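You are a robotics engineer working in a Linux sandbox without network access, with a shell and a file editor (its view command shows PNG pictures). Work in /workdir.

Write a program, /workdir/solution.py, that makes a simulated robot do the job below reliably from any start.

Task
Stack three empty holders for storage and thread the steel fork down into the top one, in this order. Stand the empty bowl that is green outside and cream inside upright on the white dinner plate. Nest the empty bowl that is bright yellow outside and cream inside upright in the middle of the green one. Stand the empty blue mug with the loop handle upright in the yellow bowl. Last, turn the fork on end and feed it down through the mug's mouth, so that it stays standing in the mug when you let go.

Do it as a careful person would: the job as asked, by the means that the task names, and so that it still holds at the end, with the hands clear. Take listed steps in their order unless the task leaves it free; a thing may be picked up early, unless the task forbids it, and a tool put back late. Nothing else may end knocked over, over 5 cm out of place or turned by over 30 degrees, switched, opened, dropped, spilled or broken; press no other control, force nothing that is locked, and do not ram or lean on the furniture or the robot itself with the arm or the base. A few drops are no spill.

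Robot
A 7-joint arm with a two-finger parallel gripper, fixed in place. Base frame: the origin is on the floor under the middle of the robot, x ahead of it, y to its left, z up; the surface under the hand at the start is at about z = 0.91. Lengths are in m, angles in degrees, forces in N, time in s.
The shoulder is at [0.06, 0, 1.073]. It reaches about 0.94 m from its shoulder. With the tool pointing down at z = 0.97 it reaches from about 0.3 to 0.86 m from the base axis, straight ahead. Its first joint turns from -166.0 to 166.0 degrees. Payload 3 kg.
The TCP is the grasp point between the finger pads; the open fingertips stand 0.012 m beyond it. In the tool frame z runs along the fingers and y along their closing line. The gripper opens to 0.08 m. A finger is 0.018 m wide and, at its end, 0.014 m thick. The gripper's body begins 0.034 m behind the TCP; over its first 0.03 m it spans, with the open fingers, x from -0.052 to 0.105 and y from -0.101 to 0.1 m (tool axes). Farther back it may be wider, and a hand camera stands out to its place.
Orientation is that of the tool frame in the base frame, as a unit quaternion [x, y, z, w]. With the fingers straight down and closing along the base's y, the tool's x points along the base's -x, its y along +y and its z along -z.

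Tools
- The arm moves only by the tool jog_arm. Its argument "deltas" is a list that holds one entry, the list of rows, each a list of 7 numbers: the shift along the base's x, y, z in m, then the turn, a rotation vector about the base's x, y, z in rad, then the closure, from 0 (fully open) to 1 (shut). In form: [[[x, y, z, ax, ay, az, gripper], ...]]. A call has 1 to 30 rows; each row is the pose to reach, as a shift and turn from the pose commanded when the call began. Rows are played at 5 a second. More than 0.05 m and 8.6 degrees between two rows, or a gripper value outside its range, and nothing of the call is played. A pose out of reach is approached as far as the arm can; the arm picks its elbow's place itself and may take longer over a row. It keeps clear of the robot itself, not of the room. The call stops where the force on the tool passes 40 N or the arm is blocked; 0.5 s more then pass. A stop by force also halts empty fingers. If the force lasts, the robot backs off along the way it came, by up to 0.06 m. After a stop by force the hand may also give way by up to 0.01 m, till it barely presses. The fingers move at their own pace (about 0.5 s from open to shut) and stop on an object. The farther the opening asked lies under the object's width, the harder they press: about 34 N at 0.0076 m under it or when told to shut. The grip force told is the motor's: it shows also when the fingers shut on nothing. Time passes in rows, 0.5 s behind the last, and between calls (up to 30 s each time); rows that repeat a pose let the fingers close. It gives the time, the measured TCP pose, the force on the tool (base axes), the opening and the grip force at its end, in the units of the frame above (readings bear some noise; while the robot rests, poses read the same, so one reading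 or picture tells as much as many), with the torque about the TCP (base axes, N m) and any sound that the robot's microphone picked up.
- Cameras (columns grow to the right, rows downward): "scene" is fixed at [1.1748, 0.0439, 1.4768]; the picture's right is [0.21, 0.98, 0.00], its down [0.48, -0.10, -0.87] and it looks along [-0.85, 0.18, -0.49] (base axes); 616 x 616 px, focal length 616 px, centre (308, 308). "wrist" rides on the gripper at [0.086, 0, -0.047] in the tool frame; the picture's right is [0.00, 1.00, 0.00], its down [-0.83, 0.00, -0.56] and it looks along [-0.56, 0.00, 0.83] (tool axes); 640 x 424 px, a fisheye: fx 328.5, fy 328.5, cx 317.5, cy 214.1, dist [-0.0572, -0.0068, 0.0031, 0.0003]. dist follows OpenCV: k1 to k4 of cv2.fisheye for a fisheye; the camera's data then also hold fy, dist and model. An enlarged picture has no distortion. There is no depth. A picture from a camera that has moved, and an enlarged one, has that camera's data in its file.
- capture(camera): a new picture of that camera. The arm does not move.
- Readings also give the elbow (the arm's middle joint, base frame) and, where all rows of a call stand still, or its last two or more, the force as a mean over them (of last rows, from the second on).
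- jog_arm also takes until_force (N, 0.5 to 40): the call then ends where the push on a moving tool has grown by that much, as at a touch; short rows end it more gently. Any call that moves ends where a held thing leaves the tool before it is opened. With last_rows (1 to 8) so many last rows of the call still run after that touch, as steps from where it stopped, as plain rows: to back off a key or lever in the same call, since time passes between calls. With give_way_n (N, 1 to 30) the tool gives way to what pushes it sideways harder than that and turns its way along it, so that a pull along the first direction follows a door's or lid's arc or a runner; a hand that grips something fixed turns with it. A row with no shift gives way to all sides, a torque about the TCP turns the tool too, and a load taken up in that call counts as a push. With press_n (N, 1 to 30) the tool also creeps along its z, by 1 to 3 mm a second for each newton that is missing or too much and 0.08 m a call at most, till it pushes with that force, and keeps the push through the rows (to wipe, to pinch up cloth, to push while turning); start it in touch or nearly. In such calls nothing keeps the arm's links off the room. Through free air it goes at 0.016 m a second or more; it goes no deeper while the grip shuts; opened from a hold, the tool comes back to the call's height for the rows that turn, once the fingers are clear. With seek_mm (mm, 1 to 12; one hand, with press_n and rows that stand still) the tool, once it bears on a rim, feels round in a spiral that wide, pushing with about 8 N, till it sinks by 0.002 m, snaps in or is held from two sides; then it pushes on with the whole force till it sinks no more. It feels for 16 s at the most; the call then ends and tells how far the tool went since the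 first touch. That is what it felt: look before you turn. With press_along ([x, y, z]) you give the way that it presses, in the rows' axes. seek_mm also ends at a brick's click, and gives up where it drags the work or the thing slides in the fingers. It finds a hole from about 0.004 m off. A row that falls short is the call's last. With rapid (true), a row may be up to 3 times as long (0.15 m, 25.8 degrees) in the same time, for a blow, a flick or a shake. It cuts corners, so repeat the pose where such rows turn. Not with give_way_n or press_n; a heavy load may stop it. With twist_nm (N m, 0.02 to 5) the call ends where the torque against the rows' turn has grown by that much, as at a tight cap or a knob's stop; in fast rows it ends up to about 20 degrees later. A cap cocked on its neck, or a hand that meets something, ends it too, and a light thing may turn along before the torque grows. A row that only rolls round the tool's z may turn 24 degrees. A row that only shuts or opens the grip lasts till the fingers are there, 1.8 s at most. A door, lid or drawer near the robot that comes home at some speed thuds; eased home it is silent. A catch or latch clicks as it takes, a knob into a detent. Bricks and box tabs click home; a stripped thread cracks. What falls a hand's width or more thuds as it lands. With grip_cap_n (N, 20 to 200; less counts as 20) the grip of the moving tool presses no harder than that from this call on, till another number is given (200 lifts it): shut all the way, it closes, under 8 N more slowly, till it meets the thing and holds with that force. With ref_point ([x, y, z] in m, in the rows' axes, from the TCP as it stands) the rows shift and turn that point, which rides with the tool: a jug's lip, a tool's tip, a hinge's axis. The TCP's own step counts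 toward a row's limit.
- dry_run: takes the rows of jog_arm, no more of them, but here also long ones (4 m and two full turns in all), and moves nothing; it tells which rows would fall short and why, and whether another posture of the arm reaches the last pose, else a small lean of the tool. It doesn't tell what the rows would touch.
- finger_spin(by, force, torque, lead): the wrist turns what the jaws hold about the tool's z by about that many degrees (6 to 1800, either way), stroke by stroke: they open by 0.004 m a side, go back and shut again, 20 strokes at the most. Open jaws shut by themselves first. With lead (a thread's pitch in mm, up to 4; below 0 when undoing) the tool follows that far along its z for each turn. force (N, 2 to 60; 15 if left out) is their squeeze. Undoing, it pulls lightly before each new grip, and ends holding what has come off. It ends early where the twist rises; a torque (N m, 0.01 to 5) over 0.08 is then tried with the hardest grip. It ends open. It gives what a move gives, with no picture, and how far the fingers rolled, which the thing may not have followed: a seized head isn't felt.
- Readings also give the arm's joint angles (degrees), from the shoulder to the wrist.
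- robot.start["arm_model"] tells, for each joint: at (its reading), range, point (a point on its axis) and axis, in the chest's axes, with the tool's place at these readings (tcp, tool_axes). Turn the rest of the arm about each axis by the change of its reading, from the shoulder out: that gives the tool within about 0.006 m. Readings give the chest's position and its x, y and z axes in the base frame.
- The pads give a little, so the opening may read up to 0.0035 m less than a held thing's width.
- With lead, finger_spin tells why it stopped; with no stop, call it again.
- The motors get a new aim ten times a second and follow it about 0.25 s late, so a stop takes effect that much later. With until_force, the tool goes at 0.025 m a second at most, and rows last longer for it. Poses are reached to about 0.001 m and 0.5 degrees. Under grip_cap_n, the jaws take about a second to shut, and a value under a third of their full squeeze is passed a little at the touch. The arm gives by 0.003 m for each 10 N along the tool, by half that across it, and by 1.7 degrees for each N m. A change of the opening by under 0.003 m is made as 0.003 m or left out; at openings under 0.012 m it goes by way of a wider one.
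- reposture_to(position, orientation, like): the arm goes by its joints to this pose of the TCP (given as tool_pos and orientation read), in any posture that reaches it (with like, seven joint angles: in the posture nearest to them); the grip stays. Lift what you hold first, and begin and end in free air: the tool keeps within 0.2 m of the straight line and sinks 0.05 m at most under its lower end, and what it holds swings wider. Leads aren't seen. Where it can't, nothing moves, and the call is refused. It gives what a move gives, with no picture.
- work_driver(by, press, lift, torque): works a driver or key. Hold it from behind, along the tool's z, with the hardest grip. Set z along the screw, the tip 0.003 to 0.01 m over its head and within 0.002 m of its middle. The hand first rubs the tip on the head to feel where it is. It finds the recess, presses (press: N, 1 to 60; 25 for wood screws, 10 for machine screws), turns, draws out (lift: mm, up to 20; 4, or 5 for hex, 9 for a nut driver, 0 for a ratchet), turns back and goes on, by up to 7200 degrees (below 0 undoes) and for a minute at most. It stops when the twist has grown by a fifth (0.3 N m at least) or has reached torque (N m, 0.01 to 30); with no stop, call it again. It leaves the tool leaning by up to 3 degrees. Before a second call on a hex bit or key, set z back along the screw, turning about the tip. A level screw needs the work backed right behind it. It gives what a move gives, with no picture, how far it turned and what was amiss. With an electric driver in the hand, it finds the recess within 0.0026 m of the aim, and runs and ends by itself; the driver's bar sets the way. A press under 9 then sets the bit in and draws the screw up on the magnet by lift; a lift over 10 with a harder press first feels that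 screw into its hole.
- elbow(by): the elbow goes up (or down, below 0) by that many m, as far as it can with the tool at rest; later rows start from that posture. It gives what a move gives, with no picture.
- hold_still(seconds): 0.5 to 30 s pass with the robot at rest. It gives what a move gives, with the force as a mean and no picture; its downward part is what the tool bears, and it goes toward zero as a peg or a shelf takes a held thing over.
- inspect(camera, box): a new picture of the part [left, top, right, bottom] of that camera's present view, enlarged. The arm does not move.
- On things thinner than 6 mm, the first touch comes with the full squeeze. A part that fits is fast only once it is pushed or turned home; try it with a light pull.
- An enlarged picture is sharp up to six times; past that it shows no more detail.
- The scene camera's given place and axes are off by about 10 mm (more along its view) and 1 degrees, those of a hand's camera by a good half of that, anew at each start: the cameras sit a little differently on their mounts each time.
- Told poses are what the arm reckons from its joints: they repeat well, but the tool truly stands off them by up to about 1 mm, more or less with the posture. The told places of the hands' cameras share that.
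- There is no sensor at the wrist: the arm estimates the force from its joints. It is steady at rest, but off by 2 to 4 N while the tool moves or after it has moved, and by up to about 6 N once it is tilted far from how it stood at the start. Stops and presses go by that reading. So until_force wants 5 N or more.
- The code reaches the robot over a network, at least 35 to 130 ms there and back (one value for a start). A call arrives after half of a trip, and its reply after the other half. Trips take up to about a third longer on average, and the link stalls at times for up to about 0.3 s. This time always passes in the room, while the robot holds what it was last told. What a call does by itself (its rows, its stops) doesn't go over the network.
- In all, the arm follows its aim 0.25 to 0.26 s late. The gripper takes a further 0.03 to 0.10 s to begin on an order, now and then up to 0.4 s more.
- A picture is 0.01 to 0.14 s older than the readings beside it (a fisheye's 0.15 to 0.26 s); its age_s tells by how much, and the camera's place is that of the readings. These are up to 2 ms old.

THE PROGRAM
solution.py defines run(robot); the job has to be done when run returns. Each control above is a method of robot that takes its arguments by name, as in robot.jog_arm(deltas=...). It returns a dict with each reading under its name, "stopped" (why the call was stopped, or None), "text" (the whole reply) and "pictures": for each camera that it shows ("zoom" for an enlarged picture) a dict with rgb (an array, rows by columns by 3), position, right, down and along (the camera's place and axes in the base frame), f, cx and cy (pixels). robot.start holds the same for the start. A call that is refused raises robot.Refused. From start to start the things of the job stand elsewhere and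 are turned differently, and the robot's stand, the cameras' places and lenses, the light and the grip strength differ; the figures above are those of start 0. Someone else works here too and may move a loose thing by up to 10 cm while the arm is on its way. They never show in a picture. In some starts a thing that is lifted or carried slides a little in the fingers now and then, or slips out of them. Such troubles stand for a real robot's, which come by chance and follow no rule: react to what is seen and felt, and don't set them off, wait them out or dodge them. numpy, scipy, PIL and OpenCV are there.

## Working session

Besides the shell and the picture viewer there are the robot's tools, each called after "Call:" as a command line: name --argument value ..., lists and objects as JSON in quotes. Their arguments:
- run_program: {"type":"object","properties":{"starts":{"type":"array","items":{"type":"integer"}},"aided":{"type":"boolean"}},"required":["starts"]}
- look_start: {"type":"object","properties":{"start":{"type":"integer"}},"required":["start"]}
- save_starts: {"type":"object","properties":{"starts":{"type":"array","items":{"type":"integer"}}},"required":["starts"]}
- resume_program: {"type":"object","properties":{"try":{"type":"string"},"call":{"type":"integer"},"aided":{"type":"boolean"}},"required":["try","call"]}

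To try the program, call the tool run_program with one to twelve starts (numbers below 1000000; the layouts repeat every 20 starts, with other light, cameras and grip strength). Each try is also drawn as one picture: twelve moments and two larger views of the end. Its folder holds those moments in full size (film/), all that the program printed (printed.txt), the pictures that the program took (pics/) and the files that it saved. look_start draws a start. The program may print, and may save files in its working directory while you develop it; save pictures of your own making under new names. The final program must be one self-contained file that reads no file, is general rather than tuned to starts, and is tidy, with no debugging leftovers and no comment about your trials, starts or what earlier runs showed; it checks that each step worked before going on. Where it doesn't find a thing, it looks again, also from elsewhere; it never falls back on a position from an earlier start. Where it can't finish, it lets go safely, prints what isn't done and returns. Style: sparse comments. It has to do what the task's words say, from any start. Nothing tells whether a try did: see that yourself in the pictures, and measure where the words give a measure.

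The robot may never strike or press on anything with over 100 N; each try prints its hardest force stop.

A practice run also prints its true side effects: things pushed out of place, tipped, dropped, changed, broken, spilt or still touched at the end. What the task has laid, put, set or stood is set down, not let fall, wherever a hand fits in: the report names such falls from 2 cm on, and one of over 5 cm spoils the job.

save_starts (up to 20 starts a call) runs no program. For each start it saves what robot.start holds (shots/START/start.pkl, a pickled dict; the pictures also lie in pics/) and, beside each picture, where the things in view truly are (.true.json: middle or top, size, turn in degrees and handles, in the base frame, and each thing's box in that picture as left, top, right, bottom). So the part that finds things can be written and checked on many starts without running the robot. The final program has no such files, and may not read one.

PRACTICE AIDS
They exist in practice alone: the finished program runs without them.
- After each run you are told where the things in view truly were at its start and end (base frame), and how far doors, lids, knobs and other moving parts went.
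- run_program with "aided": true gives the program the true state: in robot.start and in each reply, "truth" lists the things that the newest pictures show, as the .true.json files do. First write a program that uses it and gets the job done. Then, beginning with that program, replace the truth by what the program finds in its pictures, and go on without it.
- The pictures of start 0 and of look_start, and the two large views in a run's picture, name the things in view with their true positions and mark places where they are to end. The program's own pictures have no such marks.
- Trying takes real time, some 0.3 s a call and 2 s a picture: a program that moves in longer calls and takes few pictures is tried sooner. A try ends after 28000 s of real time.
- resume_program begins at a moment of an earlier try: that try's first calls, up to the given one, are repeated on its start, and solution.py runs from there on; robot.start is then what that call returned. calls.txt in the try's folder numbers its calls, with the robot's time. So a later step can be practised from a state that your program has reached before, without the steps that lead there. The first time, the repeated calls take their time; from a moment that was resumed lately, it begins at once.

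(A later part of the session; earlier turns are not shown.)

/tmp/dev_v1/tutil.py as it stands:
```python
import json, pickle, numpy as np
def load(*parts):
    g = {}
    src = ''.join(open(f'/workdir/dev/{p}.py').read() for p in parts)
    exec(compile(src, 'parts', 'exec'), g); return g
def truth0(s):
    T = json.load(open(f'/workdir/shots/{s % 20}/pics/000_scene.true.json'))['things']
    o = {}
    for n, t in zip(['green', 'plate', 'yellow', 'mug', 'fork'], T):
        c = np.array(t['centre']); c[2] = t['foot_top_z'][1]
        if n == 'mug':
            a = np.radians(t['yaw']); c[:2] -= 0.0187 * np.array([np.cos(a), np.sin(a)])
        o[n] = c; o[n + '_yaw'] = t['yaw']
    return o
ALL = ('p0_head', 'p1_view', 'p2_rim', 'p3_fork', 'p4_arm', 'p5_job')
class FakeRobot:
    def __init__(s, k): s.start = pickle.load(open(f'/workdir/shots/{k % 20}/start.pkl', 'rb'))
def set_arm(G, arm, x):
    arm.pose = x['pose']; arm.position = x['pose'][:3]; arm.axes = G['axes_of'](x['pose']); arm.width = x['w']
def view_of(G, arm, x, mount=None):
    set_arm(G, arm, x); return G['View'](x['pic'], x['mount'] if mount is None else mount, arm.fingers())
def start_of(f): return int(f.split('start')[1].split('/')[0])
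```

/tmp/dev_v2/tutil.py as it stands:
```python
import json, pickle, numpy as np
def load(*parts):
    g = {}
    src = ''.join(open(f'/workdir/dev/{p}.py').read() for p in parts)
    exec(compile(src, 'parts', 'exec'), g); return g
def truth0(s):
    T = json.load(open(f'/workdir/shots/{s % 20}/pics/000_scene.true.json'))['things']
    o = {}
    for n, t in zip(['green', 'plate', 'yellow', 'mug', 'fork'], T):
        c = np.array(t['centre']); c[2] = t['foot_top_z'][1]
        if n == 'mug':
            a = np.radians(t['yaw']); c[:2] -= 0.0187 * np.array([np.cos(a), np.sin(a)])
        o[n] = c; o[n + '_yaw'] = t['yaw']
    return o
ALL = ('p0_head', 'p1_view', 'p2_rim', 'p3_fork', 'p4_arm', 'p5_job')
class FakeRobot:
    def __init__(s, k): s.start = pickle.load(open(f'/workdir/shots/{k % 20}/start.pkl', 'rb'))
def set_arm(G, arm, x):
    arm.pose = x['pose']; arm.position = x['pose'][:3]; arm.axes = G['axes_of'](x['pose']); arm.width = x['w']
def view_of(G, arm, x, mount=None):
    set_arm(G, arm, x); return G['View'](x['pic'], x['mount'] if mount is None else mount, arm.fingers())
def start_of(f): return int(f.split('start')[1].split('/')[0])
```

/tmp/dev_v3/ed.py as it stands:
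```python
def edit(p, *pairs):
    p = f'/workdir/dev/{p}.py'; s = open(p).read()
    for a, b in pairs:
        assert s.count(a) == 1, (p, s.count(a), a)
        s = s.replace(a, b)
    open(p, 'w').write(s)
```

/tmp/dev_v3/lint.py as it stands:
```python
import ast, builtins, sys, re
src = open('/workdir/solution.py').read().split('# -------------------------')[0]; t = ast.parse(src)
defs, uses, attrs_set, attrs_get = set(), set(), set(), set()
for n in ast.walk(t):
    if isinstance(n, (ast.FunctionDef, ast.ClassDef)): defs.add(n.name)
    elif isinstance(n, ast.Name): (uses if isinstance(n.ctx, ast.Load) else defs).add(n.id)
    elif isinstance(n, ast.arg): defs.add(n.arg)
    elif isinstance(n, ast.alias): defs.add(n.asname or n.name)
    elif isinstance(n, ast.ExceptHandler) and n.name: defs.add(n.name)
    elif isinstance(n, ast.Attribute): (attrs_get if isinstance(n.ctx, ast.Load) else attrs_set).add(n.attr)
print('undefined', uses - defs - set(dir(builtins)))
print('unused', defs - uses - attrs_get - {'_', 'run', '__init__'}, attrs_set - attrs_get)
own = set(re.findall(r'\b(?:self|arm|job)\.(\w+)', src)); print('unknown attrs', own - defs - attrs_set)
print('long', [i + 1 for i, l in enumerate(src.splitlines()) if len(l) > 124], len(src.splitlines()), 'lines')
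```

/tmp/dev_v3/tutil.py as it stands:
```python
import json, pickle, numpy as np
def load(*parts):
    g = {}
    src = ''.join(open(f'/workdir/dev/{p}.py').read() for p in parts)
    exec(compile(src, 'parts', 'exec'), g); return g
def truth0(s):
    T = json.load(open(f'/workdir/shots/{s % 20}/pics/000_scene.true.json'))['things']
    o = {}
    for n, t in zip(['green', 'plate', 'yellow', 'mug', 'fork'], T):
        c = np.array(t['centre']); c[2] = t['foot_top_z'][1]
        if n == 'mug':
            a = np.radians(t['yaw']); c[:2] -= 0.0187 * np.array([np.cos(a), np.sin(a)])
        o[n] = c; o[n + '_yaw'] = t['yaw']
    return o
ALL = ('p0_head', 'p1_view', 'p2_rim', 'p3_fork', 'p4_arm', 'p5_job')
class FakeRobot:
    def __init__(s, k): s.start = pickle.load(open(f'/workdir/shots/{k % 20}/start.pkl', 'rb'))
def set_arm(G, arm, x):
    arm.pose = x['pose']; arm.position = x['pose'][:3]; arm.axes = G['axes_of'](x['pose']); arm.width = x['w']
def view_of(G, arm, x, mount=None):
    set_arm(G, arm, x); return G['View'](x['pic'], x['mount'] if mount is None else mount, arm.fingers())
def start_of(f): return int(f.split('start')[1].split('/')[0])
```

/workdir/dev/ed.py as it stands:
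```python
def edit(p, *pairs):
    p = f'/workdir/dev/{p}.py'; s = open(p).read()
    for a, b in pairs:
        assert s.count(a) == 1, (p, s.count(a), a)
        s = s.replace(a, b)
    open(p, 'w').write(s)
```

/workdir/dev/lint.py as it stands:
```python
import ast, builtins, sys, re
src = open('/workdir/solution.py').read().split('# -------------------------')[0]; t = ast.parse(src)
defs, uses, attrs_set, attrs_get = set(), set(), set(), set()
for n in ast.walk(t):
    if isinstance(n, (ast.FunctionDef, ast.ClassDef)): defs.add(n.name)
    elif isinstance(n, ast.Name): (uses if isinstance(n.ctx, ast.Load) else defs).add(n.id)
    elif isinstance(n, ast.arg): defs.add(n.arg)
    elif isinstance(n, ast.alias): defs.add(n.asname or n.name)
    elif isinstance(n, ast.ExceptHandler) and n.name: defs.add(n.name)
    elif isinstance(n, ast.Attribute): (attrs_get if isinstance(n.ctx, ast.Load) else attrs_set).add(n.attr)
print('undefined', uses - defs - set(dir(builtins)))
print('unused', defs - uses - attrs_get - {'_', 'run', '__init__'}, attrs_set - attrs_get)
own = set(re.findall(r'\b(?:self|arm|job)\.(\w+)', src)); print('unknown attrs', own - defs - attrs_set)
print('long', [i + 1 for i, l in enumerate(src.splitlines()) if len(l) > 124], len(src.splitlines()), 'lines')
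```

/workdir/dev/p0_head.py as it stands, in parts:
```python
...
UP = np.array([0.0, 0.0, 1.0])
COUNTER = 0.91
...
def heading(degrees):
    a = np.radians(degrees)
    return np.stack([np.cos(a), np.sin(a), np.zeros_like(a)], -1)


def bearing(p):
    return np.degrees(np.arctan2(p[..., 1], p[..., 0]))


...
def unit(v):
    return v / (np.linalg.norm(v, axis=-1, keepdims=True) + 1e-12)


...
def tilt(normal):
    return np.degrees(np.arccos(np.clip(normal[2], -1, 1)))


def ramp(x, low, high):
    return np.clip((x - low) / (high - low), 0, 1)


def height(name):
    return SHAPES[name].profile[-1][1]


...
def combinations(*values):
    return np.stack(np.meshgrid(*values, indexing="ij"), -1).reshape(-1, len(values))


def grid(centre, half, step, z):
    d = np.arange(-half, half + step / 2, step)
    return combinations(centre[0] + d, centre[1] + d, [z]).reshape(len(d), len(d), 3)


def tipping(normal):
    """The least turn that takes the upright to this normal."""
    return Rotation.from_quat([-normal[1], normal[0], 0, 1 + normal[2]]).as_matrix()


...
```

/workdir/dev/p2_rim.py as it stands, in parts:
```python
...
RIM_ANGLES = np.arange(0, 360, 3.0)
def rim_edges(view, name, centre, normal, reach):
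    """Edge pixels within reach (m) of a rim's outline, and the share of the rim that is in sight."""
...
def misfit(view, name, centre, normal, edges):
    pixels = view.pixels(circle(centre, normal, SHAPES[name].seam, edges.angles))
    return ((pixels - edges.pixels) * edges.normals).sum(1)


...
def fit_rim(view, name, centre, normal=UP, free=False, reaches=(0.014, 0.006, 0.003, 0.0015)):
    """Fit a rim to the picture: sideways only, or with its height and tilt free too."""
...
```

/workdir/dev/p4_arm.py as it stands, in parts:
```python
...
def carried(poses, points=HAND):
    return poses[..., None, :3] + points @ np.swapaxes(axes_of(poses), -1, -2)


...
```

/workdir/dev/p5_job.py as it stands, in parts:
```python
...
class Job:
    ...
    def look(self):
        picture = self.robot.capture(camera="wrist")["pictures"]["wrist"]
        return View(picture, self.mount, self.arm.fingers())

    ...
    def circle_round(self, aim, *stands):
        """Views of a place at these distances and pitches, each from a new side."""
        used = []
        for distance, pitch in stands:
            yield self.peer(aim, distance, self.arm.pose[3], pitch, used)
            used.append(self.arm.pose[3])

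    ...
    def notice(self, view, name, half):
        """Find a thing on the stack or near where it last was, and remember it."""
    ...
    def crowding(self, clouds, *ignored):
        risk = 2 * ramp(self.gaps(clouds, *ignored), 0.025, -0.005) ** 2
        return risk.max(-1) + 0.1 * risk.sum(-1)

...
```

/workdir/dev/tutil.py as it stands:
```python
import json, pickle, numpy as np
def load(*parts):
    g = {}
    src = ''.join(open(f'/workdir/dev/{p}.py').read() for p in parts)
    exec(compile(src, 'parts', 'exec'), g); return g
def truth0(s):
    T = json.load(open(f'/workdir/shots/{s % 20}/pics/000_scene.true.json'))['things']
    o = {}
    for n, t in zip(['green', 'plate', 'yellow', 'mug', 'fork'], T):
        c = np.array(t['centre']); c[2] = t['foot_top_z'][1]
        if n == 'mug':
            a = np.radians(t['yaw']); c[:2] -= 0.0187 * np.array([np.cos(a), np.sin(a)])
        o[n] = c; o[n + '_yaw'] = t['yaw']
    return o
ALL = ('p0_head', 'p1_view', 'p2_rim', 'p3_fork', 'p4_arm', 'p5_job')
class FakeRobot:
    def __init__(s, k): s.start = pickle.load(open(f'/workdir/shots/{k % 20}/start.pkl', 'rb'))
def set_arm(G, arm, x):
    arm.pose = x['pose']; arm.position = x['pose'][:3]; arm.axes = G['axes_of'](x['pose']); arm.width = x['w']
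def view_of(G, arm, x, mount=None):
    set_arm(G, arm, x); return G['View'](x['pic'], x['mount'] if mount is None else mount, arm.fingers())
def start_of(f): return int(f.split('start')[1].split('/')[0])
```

View /tmp/a.png

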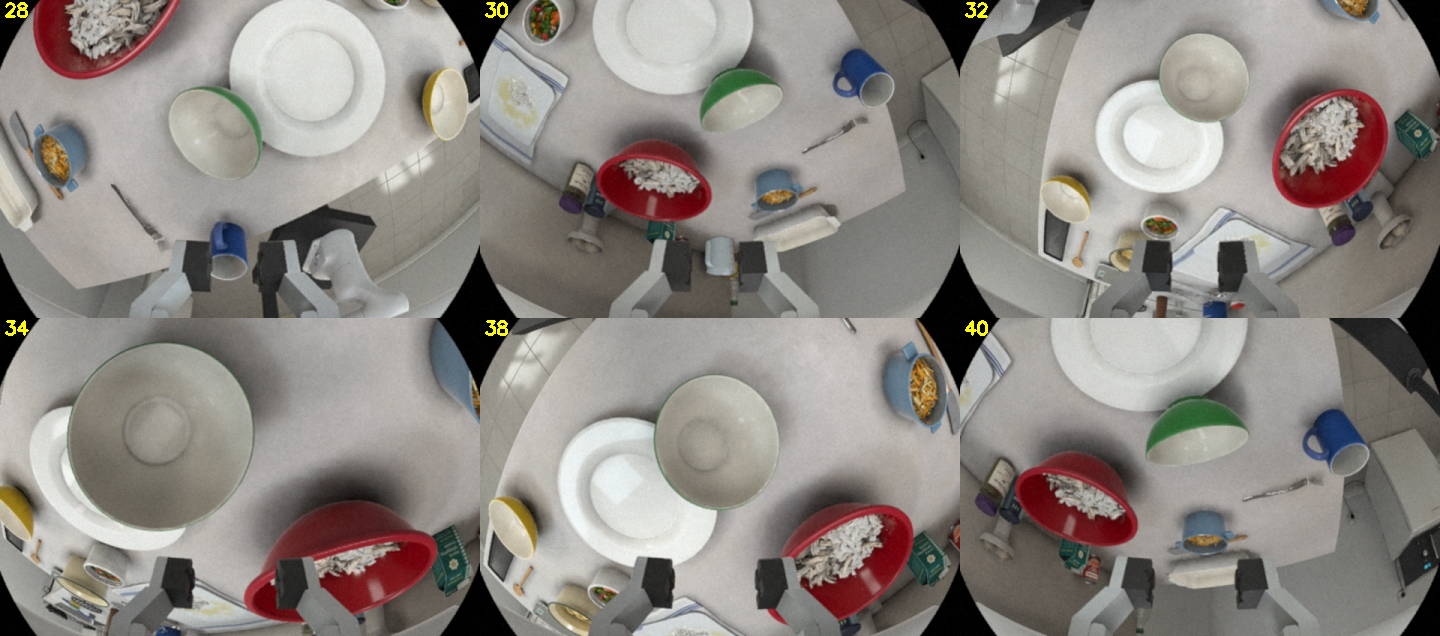

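```bash
cd /workdir/dev && python - <<'EOF'
from ed import edit
edit('p2_rim',
('''def ring_peaks(view, name, around, half, count=3):
    """Places in a level square where edges of the thing's colour form a ring of its size."""''',
 '''def ring_peaks(view, name, around, half, normal, count):
    """Places in a square with this normal where edges of the thing's colour form a ring of its size."""'''),
('''    points = grid(around, half + radius + 0.01, cell, around[2])
''', '''    points = around + grid([0, 0], half + radius + 0.01, cell, 0) @ tipping(normal).T
'''),
('''def find_rim(view, name, around, half):
    """The rim of a thing near the given point and about level with it, or None."""
    fits = [fit_rim(view, name, peak, free=True, reaches=(0.008, 0.004, 0.002, 0.0015))
            for peak in ring_peaks(view, name, around, half)]
    fits = [rim for rim in fits if rim and rim.support > 0.5 and len(rim.edges.angles) >= 30
            and abs(rim.centre[2] - around[2]) < 0.025 and tilt(rim.normal) < 25]
''', '''def find_rim(view, name, around, half, normal=UP, count=3):
    """The rim of a thing near the given point and about in the given plane, or None."""
    fits = [fit_rim(view, name, peak, normal, free=True, reaches=(0.008, 0.004, 0.002, 0.0015))
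            for peak in ring_peaks(view, name, around, half, normal, count)]
    fits = [rim for rim in fits if rim and rim.support > 0.5 and len(rim.edges.angles) >= 30
            and abs((rim.centre - around) @ normal) < 0.025 and rim.normal @ normal > 0.9]
'''),
('''def search(view, name):''', '''def find_leaning(views, name, around):
    """The rim of a thing that leans on something near this place, as most of these views show it, or None."""
    def agreement(rim):
        edges = [rim_edges(view, name, rim.centre, rim.normal, 0.004)[0] for view in views]
        return sum(ramp(np.abs(misfit(view, name, rim.centre, rim.normal, e)), 4, 0).sum() for view, e in zip(views, edges))

    planes = [(np.r_[around[:2], COUNTER + height(name) + rise], unit(UP + slope * heading(side)))
              for rise, slope, side in combinations([0.005, 0.03], [0.35, 0.8], np.arange(0, 360, 45))]
    rims = [rim for view in views for centre, normal in planes if (rim := find_rim(view, name, centre, 0.1, normal, 1))]
    return max((rim for rim in rims if agreement(rim) > len(RIM_ANGLES)), key=agreement, default=None)


def search(view, name):'''))
edit('p5_job',
('''            for view in self.circle_round(self.rims[name].centre, (0.26, 10), (0.34, -15), (0.34, 0)):
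                if self.notice(view, name, 0.18):
                    return view
''', '''            views = []
            for view in self.circle_round(self.rims[name].centre, (0.26, 10), (0.34, -15), (0.34, 0)):
                if self.notice(view, name, 0.18) and tilt(self.rims[name].normal) < 11:
                    return view
                views.append(view)
            if rim := find_leaning(views, name, self.rims[name].centre):
                self.rims[name] = rim
                return views[-1]
'''),
('''        extra = self.crowding(carried(poses), name)
''', '''        extra = self.crowding(carried(poses), name) + 25 * (poses[:, 2].max() - poses[:, 2])
'''),
('find_rim(self.look(), name, rim.centre, 0.02)', 'find_rim(self.look(), name, rim.centre, 0.02, rim.normal)'))
EOF
cd .. && cat > dev/t35.py <<'EOF'
import sys, time; sys.path.insert(0, 'dev')
from tutil import *
G = load(*ALL); globals().update(G)
run, name, *ns = sys.argv[1:]; ns = [int(n) for n in ns]
L = {x['n']: x for x in pickle.load(open(f'runs/{run}/log.pkl', 'rb'))}; j = Job(FakeRobot(start_of(run + '/')))
V = [view_of(G, j.arm, L[n]) for n in ns]; around = L[ns[0]]['rims'][name][0]; t = L[ns[0]]['truth'][name]
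print('around', around.round(3), 'true', t['centre'], t['tilt'])
t0 = time.time(); r = find_leaning(V, name, around); print(r and (r.centre.round(3), round(tilt(r.normal)), round(bearing(r.normal)), r.support), time.time() - t0)
for v in V:
    e = rim_edges(v, name, r.centre, r.normal, 0.004)[0]; print(round(ramp(np.abs(misfit(v, name, r.centre, r.normal, e)), 4, 0).sum()), end=' ')
EOF
python dev/t35.py 032_start66 green 28 30 32; python dev/t35.py 032_start66 green 38 40 42
```

```text
around [0.447 0.459 1.054] true [0.413, 0.473, 0.957] 31
(array([0.4  , 0.485, 0.984]), 31, 135, np.float64(0.9666666666666667)) 4.404178857803345
87 61 111 around [0.404 0.477 0.985] true [0.413, 0.473, 0.957] 31
(array([0.4  , 0.486, 0.985]), 31, 135, np.float64(0.55)) 5.504472017288208
95 63 82 
```

```bash
cd /workdir && ls dev && cat dev/build.sh && wc -l dev/p*.py && sh dev/build.sh && python dev/lint.py
```

```text
base.py
build.sh
c1.py
dbg.py
e1.py
e2.py
e3.py
e4.py
e5.py
e6.py
e7.py
e8.py
ed.py
kin.py
lint.py
mont.py
mounts.pkl
mounts2.pkl
p0_head.py
p1_view.py
p2_rim.py
p3_fork.py
p4_arm.py
p5_job.py
show.py
sum.py
t1.py
t10.py
t11.py
t12.py
t13.py
t14.py
t15.py
t16.py
t17.py
t18.py
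t19.py
t2.py
t20.py
t21.py
t22.py
t23.py
t24.py
t25.py
t26.py
t27.py
t28.py
t29.py
t3.py
t30.py
t31.py
t32.py
t33.py
t34.py
t35.py
t4.py
t5.py
t6.py
t7.py
t8.py
t9.py
tutil.py
#!/bin/sh
cd /workdir/dev
cat p0_head.py p1_view.py p2_rim.py p3_fork.py p4_arm.py p5_job.py > ../solution.py
[ "$1" = final ] || cat dbg.py >> ../solution.py
python -c "compile(open('../solution.py').read(), 's', 'exec')" && wc -l ../solution.py
  117 dev/p0_head.py
  190 dev/p1_view.py
  200 dev/p2_rim.py
  114 dev/p3_fork.py
  188 dev/p4_arm.py
  500 dev/p5_job.py
 1309 total
1417 ../solution.py
undefined set()
unused set() set()
unknown attrs {'__dict__', 'inward'}
long [] 1311 lines
```

```bash
cd /workdir && cat dev/p0_head.py dev/p1_view.py dev/p2_rim.py
```

```text
"""Stack two bowls and a mug on the plate, then stand the fork in the mug.

Poses are [x, y, z, yaw, pitch, roll]; yaw is not wrapped, as it goes with the last joint.
"""
from collections import namedtuple
from contextlib import suppress
from copy import copy
from functools import cached_property

import cv2
import numpy as np
from scipy.interpolate import RegularGridInterpolator
from scipy.ndimage import distance_transform_edt
from scipy.optimize import least_squares
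from scipy.spatial.transform import Rotation

UP = np.array([0.0, 0.0, 1.0])
COUNTER = 0.91

# profile: (radius, depth under the rim) down the outside; seam: radius at which the colour begins;
# wall, lean and bite: where, how slanted and how deep the rim is pinched
Shape = namedtuple("Shape", "profile seam wall lean bite")
BOWL = Shape(((0.075, 0), (0.0715, 0.013), (0.066, 0.026), (0.058, 0.038), (0.046, 0.051), (0.031, 0.068)),
             0.0730, 0.0725, 19.0, 0.007)
MUG = Shape(((0.039, 0), (0.039, 0.02), (0.039, 0.04), (0.039, 0.065), (0.039, 0.095)), 0.0378, 0.0368, 0.0, 0.016)
MUG_DEPTH = 0.087
PLATE = Shape(((0.135, 0), (0.075, 0.025)), 0.1345, 0.0, 0.0, 0.0)
SHAPES = {"plate": PLATE, "green": BOWL, "yellow": BOWL, "mug": MUG}
TITLES = {"plate": "plate", "green": "green bowl", "yellow": "yellow bowl", "mug": "mug", "fork": "fork"}

# rise: from the plate's foot to the stacked rim; slack, tilt: how far off the middle of `within` it may stand
Step = namedtuple("Step", "onto rise within slack tilt")
STEPS = {"green": Step("plate", 0.074, "plate", 0.035, 7), "yellow": Step("green", 0.099, "plate", 0.04, 7),
         "mug": Step("yellow", 0.138, "yellow", 0.02, 11)}
ORDER = (*STEPS, "fork")


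class Trouble(Exception):
    """A step did not work, but may be tried again."""


class Blocked(Trouble):
    """The arm could not go the chosen way."""


class Moved(Trouble):
    """What the held thing goes onto is not in its place."""


class Lost(Exception):
    """The job can't be finished."""


def heading(degrees):
    a = np.radians(degrees)
    return np.stack([np.cos(a), np.sin(a), np.zeros_like(a)], -1)


def bearing(p):
    return np.degrees(np.arctan2(p[..., 1], p[..., 0]))


def wrap(degrees):
    return (degrees + 180) % 360 - 180


def unit(v):
    return v / (np.linalg.norm(v, axis=-1, keepdims=True) + 1e-12)


def apart(a, b):
    return np.hypot(a[..., 0] - b[..., 0], a[..., 1] - b[..., 1])


def tilt(normal):
    return np.degrees(np.arccos(np.clip(normal[2], -1, 1)))


def ramp(x, low, high):
    return np.clip((x - low) / (high - low), 0, 1)


def height(name):
    return SHAPES[name].profile[-1][1]


def stacked(name):
    return COUNTER + STEPS[name].rise


def disc(radius):
    return cv2.getStructuringElement(cv2.MORPH_ELLIPSE, (2 * radius + 1, 2 * radius + 1))


def combinations(*values):
    return np.stack(np.meshgrid(*values, indexing="ij"), -1).reshape(-1, len(values))


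def grid(centre, half, step, z):
    d = np.arange(-half, half + step / 2, step)
    return combinations(centre[0] + d, centre[1] + d, [z]).reshape(len(d), len(d), 3)


def tipping(normal):
    """The least turn that takes the upright to this normal."""
    return Rotation.from_quat([-normal[1], normal[0], 0, 1 + normal[2]]).as_matrix()


def circle(centre, normal, radius, angles):
    return centre + radius * heading(angles) @ tipping(normal).T


def within_reach(points):
    r = np.hypot(points[..., 0], points[..., 1])
    return (r > 0.25) & (r < 0.92) & (np.abs(bearing(points)) < 140)


class View:
    """A picture, with its camera's model and the colour maps drawn from it."""

    def __init__(self, picture, mount=(0.0,) * 6, screens=()):
        self.rgb = np.asarray(picture["rgb"])
        self.focal = np.array([picture["f"], picture.get("fy", picture["f"])])
        self.middle = np.array([picture["cx"], picture["cy"]])
        self.lens = picture["dist"] if picture.get("model") == "fisheye" else None
        axes = np.column_stack([picture["right"], picture["down"], picture["along"]])
        self.told = np.array(picture["position"], float), Rotation.from_matrix(axes).as_matrix()
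        self.screens = tuple(screens)
        self.correct(mount)

    def correct(self, mount):
        position, axes = self.told
        self.position = position + axes @ mount[:3]
        self.axes = axes @ Rotation.from_rotvec(mount[3:]).as_matrix()
        self.__dict__.pop("sight", None)

    def without(self, *screens):
        """The same view, blind where these clouds of points cover it."""
        view = copy(self)
        view.screens += screens
        view.__dict__.pop("sight", None)
        return view

    def pixels(self, points):
        d = (points - self.position) @ self.axes
        if self.lens is None:
            scale = 1 / np.maximum(d[..., 2], 1e-4)
        else:
            r = np.hypot(d[..., 0], d[..., 1]) + 1e-12
            t = np.minimum(np.arctan2(r, d[..., 2]), 1.5)
            scale = t * np.polyval([*self.lens[::-1], 1], t * t) / r
        return d[..., :2] * scale[..., None] * self.focal + self.middle

    @staticmethod
    def read(image, pixels):
        flat = np.clip(pixels, -9, 9000).reshape(-1, 2).astype(np.float32)
        count = len(flat)
        flat = np.pad(flat, ((0, -count % 1024), (0, 0))).reshape(-1, 1024, 2)
        values = cv2.remap(image, flat, None, cv2.INTER_LINEAR, borderMode=cv2.BORDER_CONSTANT)
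        return values.reshape(-1)[:count].reshape(pixels.shape[:-1])

    def sample(self, image, points):
        """Values of a map at points in space, and whether each is in sight."""
        pixels = np.concatenate([self.pixels(part) for part in np.array_split(points, points.size // 200000 + 1)])
        return self.read(image, pixels), self.read(self.sight, pixels) > 0.99

    @cached_property
    def sight(self):
        mask = np.ones(self.rgb.shape[:2], np.uint8)
        if self.lens is not None:
            black = (cv2.blur(self.rgb, (5, 5)).max(2) < 14).astype(np.uint8)
            labels = cv2.connectedComponents(black)[1]
            corners = labels[[0, 0, -1, -1], [0, -1, 0, -1]]
            mask[np.isin(labels, corners[corners > 0])] = 0
        for points in self.screens:
            cv2.fillConvexPoly(mask, cv2.convexHull(self.pixels(points).clip(-2000, 2000).astype(np.int32)), 0)
        return cv2.erode(mask, disc(5), borderValue=1).astype(np.float32)

    @cached_property
    def balanced(self):
        """Colours scaled so that the common grey of the picture is 1."""
        rgb = self.rgb.astype(np.float32) + 1
        top, low = rgb.max(2), rgb.min(2)
        grey = (top - low < 0.25 * top) & (top > 70) & (top < 250)
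        pool = rgb[grey] if grey.sum() > 2000 else rgb.reshape(-1, 3)
        return rgb / (np.median(pool / pool.mean(1, keepdims=True), 0) * np.median(pool.mean(1)))

    @cached_property
    def light(self):
        return np.log(self.balanced.mean(2) + 0.05)

    @property
    def chroma(self):
        r, g, b = cv2.split(self.balanced)
        return {"green": g - 0.7 * r - 0.3 * b - np.maximum(b - g, 0),
                "yellow": (r + g) / 2 - b - 2 * np.maximum(g - 1.05 * r, 0) - 2 * np.maximum(r - 1.25 * g, 0),
                "mug": b - (r + g) / 2 - np.maximum(g - b, 0) - 0.5 * np.maximum(g - r, 0)}

    @cached_property
    def tint(self):
        """For each thing, how surely a pixel has its colour."""
        top = self.balanced.max(2) + 0.08
        limits = {"green": (0.12, 0.28), "yellow": (0.30, 0.50), "mug": (0.24, 0.38)}
        return {name: ramp(chroma / top, *limits[name]) for name, chroma in self.chroma.items()}

    @cached_property
    def hue(self):
        """For each thing, how far a pixel leans towards its colour."""
        top = self.balanced.max(2) + 0.4
        return {name: chroma / top for name, chroma in self.chroma.items()}

    def rising(self, name):
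        """A map that steps up outwards across a thing's rim."""
        return -0.6 * self.light if name == "plate" else self.hue[name] - 0.12 * self.light

    @cached_property
    def slope(self):
        smooth = cv2.GaussianBlur(self.light, (0, 0), 0.8)
        return cv2.Sobel(smooth, -1, 1, 0) / 8, cv2.Sobel(smooth, -1, 0, 1) / 8

    @cached_property
    def busy(self):
        return ramp(np.hypot(*self.slope), 0.015, 0.04)

    @cached_property
    def clutter(self):
        """Where the picture shows something bulky in place of the bare counter."""
        marks = (((self.busy > 0.3) | (self.vivid > 0.22)) * self.sight).astype(np.uint8)
        marks = cv2.morphologyEx(marks, cv2.MORPH_CLOSE, disc(7))
        return cv2.blur(cv2.morphologyEx(marks, cv2.MORPH_OPEN, disc(7)).astype(np.float32), (7, 7))

    @cached_property
    def vivid(self):
        smooth = cv2.GaussianBlur(self.balanced, (0, 0), 1.0)
        return (smooth.max(2) - smooth.min(2)) / (smooth.max(2) + 0.08)


def mean_seen(values, seen, least=0.5):
    return (values * seen).sum(-1) / np.maximum(seen.sum(-1), least * seen.shape[-1])


class Front(namedtuple("Front", "inward distance")):
    """The counter's front edge."""

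    def inland(self, points):
        return points @ self.inward - self.distance


def find_front(views, things):
    """The clearest straight edge at the counter's height between the robot and these things."""
    turns, distances = combinations(np.arange(-120, 120, 1.0), np.arange(0, 0.7, 0.005)).T
    keep = (things @ heading(turns).T > distances + 0.01).all(0)
    turns, distances = turns[keep, None], distances[keep, None, None]
    points = distances * heading(turns) + np.linspace(-0.5, 0.5, 40)[:, None] * heading(turns + 90) + COUNTER * UP
    steps, looks = 0, 0.5
    for view in views:
        (inner, seen), (outer, also) = (view.sample(view.light, points + k * heading(turns)) for k in (0.005, -0.005))
        steps, looks = steps + ramp(np.abs(inner - outer), 0.03, 0.15) * seen * also, looks + seen * also
    k = (steps / looks).mean(1).argmax()
    return Front(heading(turns[k, 0]), distances[k, 0, 0])


def map_clutter(views, known, front):
    """A function that tells how far points are from the bulky things on the counter, but for the known ones."""
    cell = 0.01
    span, levels = np.arange(-1.1, 1.1, cell), COUNTER + cell * np.arange(-1, 20)
    feet = combinations(span, span, [0]).reshape(len(span), len(span), 3)
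    on_counter = front.inland(feet) > 0.03
    points = feet[on_counter][:, None] + np.maximum(levels, COUNTER + cell)[:, None] * UP
    marks, looks = 0, 0.2
    for view in views:
        clutter, seen = view.sample(view.without(*known).clutter, points)
        marks, looks = marks + clutter, looks + seen
    filled = np.zeros((*on_counter.shape, len(levels)), bool)
    filled[on_counter] = np.logical_and.accumulate(marks / looks > 0.66, -1) & (levels < COUNTER + 0.145)
    gaps = distance_transform_edt(~filled, cell)
    return RegularGridInterpolator((span, span, levels), gaps - cell / 2, bounds_error=False, fill_value=1.0)


def vessel_score(view, name, centres):
    """How well a coloured wall with a pale inside fits at each of these rim centres."""
    shape, tint = SHAPES[name], view.tint[name]
    c, radius = centres[:, None], shape.profile[0][0]
    facing = bearing(view.position - centres)[:, None]
    near = heading(facing + np.arange(-60, 61, 20))
    wall, shown = [], []
    for (r0, d0), (r1, d1) in zip(shape.profile[:3], shape.profile[1:4]):
        points = c + near * (r0 + r1) / 2 - UP * (d0 + d1) / 2
        value, seen = view.sample(tint, points)
        outward = unit(near * (d1 - d0) - UP * (r0 - r1))
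        wall.append(value)
        shown.append(seen & ((unit(view.position - points) * outward).sum(-1) > 0.05))
    inside = view.sample(tint, c + 0.75 * radius * heading(facing + np.arange(0, 360, 30)))[0]
    beside = view.sample(tint, c + 1.25 * radius * heading(facing + np.arange(90, 271, 30)))[0]
    return mean_seen(np.hstack(wall), np.hstack(shown), 0.3) - 1.5 * inside.mean(1) - beside.mean(1)


def spot(view, name, level=None):
    """Roughly where a slanting view shows a coloured vessel, or None."""
    centres = grid([0, 0], 0.92, 0.01, level or COUNTER + height(name)).reshape(-1, 3)
    centres = centres[within_reach(centres) & (view.read(view.sight, view.pixels(centres)) > 0)]
    if not len(centres):
        return None
    scores = vessel_score(view, name, centres)
    return centres[scores.argmax()] if scores.max() > 0.5 else None


Edges = namedtuple("Edges", "angles pixels normals")
RIM_ANGLES = np.arange(0, 360, 3.0)


def rim_edges(view, name, centre, normal, reach):
    """Edge pixels within reach (m) of a rim's outline, and the share of the rim that is in sight."""
    radius = SHAPES[name].seam
    points = circle(centre, normal, radius, RIM_ANGLES)
    pixels = view.pixels(points)
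    along = unit(view.pixels(circle(centre, normal, radius, RIM_ANGLES + 0.5)) - pixels)
    across = along[:, ::-1] * [1, -1]
    across *= np.sign(((view.pixels(points + 0.01 * (points - centre)) - pixels) * across).sum(1))[:, None]
    span = np.maximum(reach * view.focal[0] / np.linalg.norm(points - view.position, axis=1), 2.5)
    steps = np.arange(-np.ceil(span.max()) - 3, np.ceil(span.max()) + 3.1, 0.5)
    lines = pixels[:, None] + steps[:, None] * across[:, None]
    values = view.read(view.rising(name), lines + np.arange(-2, 3)[:, None, None, None] * along[:, None]).mean(0)
    rise = np.zeros_like(values)
    rise[:, 3:-3] = (values[:, 6:] + values[:, 5:-1] - values[:, 1:-5] - values[:, :-6]) / 2
    if name != "plate":
        rise[:, 6:] *= 1 - view.read(view.tint[name], lines)[:, :-6]
    rise[(np.abs(steps) > span[:, None]) | (view.read(view.sight, lines) < 0.99)] = 0
    seen = view.read(view.sight, pixels) > 0.99
    rows, k = np.arange(len(rise)), rise.argmax(1).clip(1, len(steps) - 2)
    before, peak, after = rise[rows, k - 1], rise[rows, k], rise[rows, k + 1]
    shift = steps[k] + 0.25 * (after - before) / np.maximum(2 * peak - before - after, 1e-6)
    good = seen & (peak > 0.012) & (before > 0) & (after > 0)
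    return Edges(RIM_ANGLES[good], (pixels + shift[:, None] * across)[good], across[good]), seen.mean()


def misfit(view, name, centre, normal, edges):
    pixels = view.pixels(circle(centre, normal, SHAPES[name].seam, edges.angles))
    return ((pixels - edges.pixels) * edges.normals).sum(1)


Rim = namedtuple("Rim", "centre normal support edges")


def fit_rim(view, name, centre, normal=UP, free=False, reaches=(0.014, 0.006, 0.003, 0.0015)):
    """Fit a rim to the picture: sideways only, or with its height and tilt free too."""
    def placed(x):
        if not free:
            return centre + np.r_[x, 0], normal
        return centre + x[:3], unit(normal + np.r_[x[3:], 0] / SHAPES[name].seam)

    x = np.zeros(5 if free else 2)
    for reach in reaches:
        edges, in_sight = rim_edges(view, name, *placed(x), reach)
        if len(edges.angles) < 15:
            return None
        x = least_squares(lambda x: np.r_[misfit(view, name, *placed(x), edges), 30 * x], x,
                          loss="cauchy", f_scale=max(0.7, 200 * reach), x_scale=0.001).x
    tolerance = max(1.2, 0.0007 * view.focal[0] / np.linalg.norm(centre - view.position))
    close = np.abs(misfit(view, name, *placed(x), edges)) < tolerance
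    support = close.sum() / len(RIM_ANGLES) / max(in_sight, 0.4)
    return Rim(*placed(x), support, Edges(*(part[close] for part in edges)))


def ring_peaks(view, name, around, half, normal, count):
    """Places in a square with this normal where edges of the thing's colour form a ring of its size."""
    radius = SHAPES[name].seam
    cell = float(np.clip(1.4 * abs(view.position[2] - around[2]) / view.focal[0], 0.001, 0.0025))
    points = around + grid([0, 0], half + radius + 0.01, cell, 0) @ tipping(normal).T
    flat, seen = view.sample(view.rising(name), points)
    seen = cv2.erode(seen.astype(np.uint8), np.ones((7, 7)))
    flat = cv2.GaussianBlur(flat, (0, 0), 1.2)
    dx, dy = cv2.Sobel(flat, -1, 0, 1) / 8, cv2.Sobel(flat, -1, 1, 0) / 8
    size = np.hypot(dx, dy) + 1e-9
    strength = ramp(size, 0.002, 0.012) * seen
    slack = disc(round(0.003 / cell))
    m = round(radius / cell) + 1
    inner = points[m:-m, m:-m]
    n, votes, chances = len(inner), 0, 0
    for x, y, _ in heading(np.arange(0, 360, 7.5)):
        i, j = m + round(x * radius / cell), m + round(y * radius / cell)
        part = np.s_[i:i + n, j:j + n]
        votes += cv2.dilate(strength[part] * ramp((dx[part] * x + dy[part] * y) / size[part], 0.85, 0.96), slack)
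        chances += seen[part]
    score = cv2.GaussianBlur((votes / np.maximum(chances, 28) * within_reach(inner)).astype(np.float32), (0, 0), 1.5)
    peaks = []
    while len(peaks) < count and score.max() > 0.25:
        peaks.append(inner[np.unravel_index(score.argmax(), score.shape)])
        score[np.linalg.norm(inner - peaks[-1], axis=2) < 0.015] = 0
    return peaks


def looks_right(view, name, rim):
    """A pale inside, and for a vessel its own colour along the rim."""
    inside = np.vstack([circle(rim.centre, rim.normal, k * SHAPES[name].seam, RIM_ANGLES) for k in (0.85, 0.6, 0.3)])
    vivid, seen = view.sample(view.vivid, inside)
    if not seen.any() or np.percentile(vivid[seen], 70) > 0.18:
        return False
    if name == "plate":
        return rim.support > 0.6
    lines = rim.edges.pixels[:, None] + np.array([-4.0, 0, 1, 2, 3])[:, None] * rim.edges.normals[:, None]
    hues = {other: view.read(hue, lines) for other, hue in view.hue.items()}
    gains = {other: np.percentile(h[:, 1:].max(1) - np.maximum(h[:, 0], 0), 75) for other, h in hues.items()}
    glare = view.read(view.rgb[..., 0], lines[:, 0]) > 245
    needed = {"green": 0.045, "yellow": 0.072, "mug": 0.085}[name] * (1 - 0.6 * glare.mean())
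    return gains.pop(name) - max(0, *gains.values()) > needed


def find_rim(view, name, around, half, normal=UP, count=3):
    """The rim of a thing near the given point and about in the given plane, or None."""
    fits = [fit_rim(view, name, peak, normal, free=True, reaches=(0.008, 0.004, 0.002, 0.0015))
            for peak in ring_peaks(view, name, around, half, normal, count)]
    fits = [rim for rim in fits if rim and rim.support > 0.5 and len(rim.edges.angles) >= 30
            and abs((rim.centre - around) @ normal) < 0.025 and rim.normal @ normal > 0.9]
    fits.sort(key=lambda rim: -rim.support * len(rim.edges.angles))
    distinct = (rim for k, rim in enumerate(fits) if all(apart(rim.centre, better.centre) > 0.02 for better in fits[:k]))
    rim = next((rim for rim in distinct if looks_right(view, name, rim)), None)
    if not rim:
        return None
    ray = rim.centre - view.position
    distance = np.linalg.norm(ray)
    if abs(rim.centre[2] - around[2]) < 0.004 + 0.02 * distance and tilt(rim.normal) < 2 + 8 * distance:
        level = fit_rim(view, name, view.position + ray * (around[2] - view.position[2]) / ray[2], reaches=(0.005, 0.003))
        return rim._replace(centre=level.centre, normal=UP) if level else rim
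    return rim


def find_leaning(views, name, around):
    """The rim of a thing that leans on something near this place, as most of these views show it, or None."""
    def agreement(rim):
        edges = [rim_edges(view, name, rim.centre, rim.normal, 0.004)[0] for view in views]
        return sum(ramp(np.abs(misfit(view, name, rim.centre, rim.normal, e)), 4, 0).sum() for view, e in zip(views, edges))

    planes = [(np.r_[around[:2], COUNTER + height(name) + rise], unit(UP + slope * heading(side)))
              for rise, slope, side in combinations([0.005, 0.03], [0.35, 0.8], np.arange(0, 360, 45))]
    rims = [rim for view in views for centre, normal in planes if (rim := find_rim(view, name, centre, 0.1, normal, 1))]
    return max((rim for rim in rims if agreement(rim) > len(RIM_ANGLES)), key=agreement, default=None)


def search(view, name):
    """The rim of a thing on the counter, anywhere in a view, or None."""
    place = spot(view, name) if name in STEPS else None
    middle = np.r_[(view.position + 0.35 * view.axes[:, 2])[:2], COUNTER + height(name)]
    return (place is not None and find_rim(view, name, place, 0.03)) or find_rim(view, name, middle, 0.4)


def solid(name, rim, margin=0.002):
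    """Points all over the outside of a thing."""
    return np.vstack([circle(rim.centre - depth * rim.normal, rim.normal, radius + margin, RIM_ANGLES[::3])
                      for radius, depth in SHAPES[name].profile])


def slid(hold, droop, slide):
    """A held rim after it has drooped (degrees) and slid along the fingers."""
    turn = Rotation.from_euler("x", droop, degrees=True)
    return hold._replace(centre=turn.apply(hold.centre) + slide * UP, normal=turn.apply(hold.normal))


def fit_slide(view, name, hold, position, axes):
    """The droop and slide that best lay a held vessel's rim along the edge of its colour, and how well."""
    shape, gaps = SHAPES[name], (0.0007, 0.002, 0.005, 0.01)
    radii, depths = np.array(shape.profile).T
    spokes = heading(RIM_ANGLES[::2]) @ tipping(-hold.normal).T
    outer = np.vstack([hold.centre + np.interp(gap, depths, radii) * spokes - gap * hold.normal for gap in gaps])
    inner = np.vstack([hold.centre + (shape.seam - gap) * spokes for gap in gaps])
    outward = np.tile(spokes - np.tan(np.radians(shape.lean)) * hold.normal, (len(gaps), 1))
    options = combinations(np.arange(-30, 30.1), np.arange(-0.012, 0.036, 0.001))
    turns = (axes @ Rotation.from_euler("x", options[:, :1], degrees=True).as_matrix()).transpose(0, 2, 1)
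    walls, mouths = (position + points @ turns + options[:, None, 1:] * axes[:, 2] for points in (outer, inner))
    facing = (unit(view.position - walls) * (outward @ turns)).sum(-1) > 0.15
    (wall, wall_seen), (mouth, mouth_seen) = (view.sample(view.tint[name], points) for points in (walls, mouths))
    scores = mean_seen(wall - mouth, facing & wall_seen & mouth_seen, 0.2)
    return options[scores > scores.max() - 0.02].mean(0), scores.max()


def handle_side(views, rim):
    """The level direction in which the mug's handle points."""
    sides = heading(np.arange(0, 360, 4.0))
    loop = np.array([(0.052, 0.016), (0.063, 0.019), (0.071, 0.03), (0.073, 0.042), (0.068, 0.056)])
    points = rim.centre + (sides[:, None] * loop[:, :1] - UP * loop[:, 1:]) @ tipping(rim.normal).T
    blue, looks = 0.2, 0.5
    for view in views:
        tint, seen = view.without(solid("mug", rim)).sample(view.tint["mug"], points)
        blue, looks = blue + tint * seen, looks + seen
    scores = (blue / looks).mean(1)
    return sides[sum(np.roll(scores, k) for k in (-1, 0, 1)).argmax()]


def calibrate(sightings):
    """The hand camera's error on its mount, from rims that it saw from several sides."""
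    names = sorted({name for _, name, _ in sightings})
    start = np.array([np.median([rim.centre for _, n, rim in sightings if n == name], 0) for name in names])
    start[:, 2] = [COUNTER + height(name) for name in names]

    def errors(x):
        centres = dict(zip(names, start + np.pad(x[6:].reshape(-1, 2), ((0, 0), (0, 1)))))
        for view in {view for view, _, _ in sightings}:
            view.correct(x[:6])
        parts = [misfit(view, name, centres[name], UP, rim.edges) for view, name, rim in sightings]
        return np.concatenate(parts + [x[:3] / 0.006, x[3:6] / 0.012])

    x = np.zeros(6 + 2 * len(names))
    for scale in (3.0, 0.7):
        x = least_squares(errors, x, loss="cauchy", f_scale=scale, x_scale=0.001).x
    return x[:6]
```

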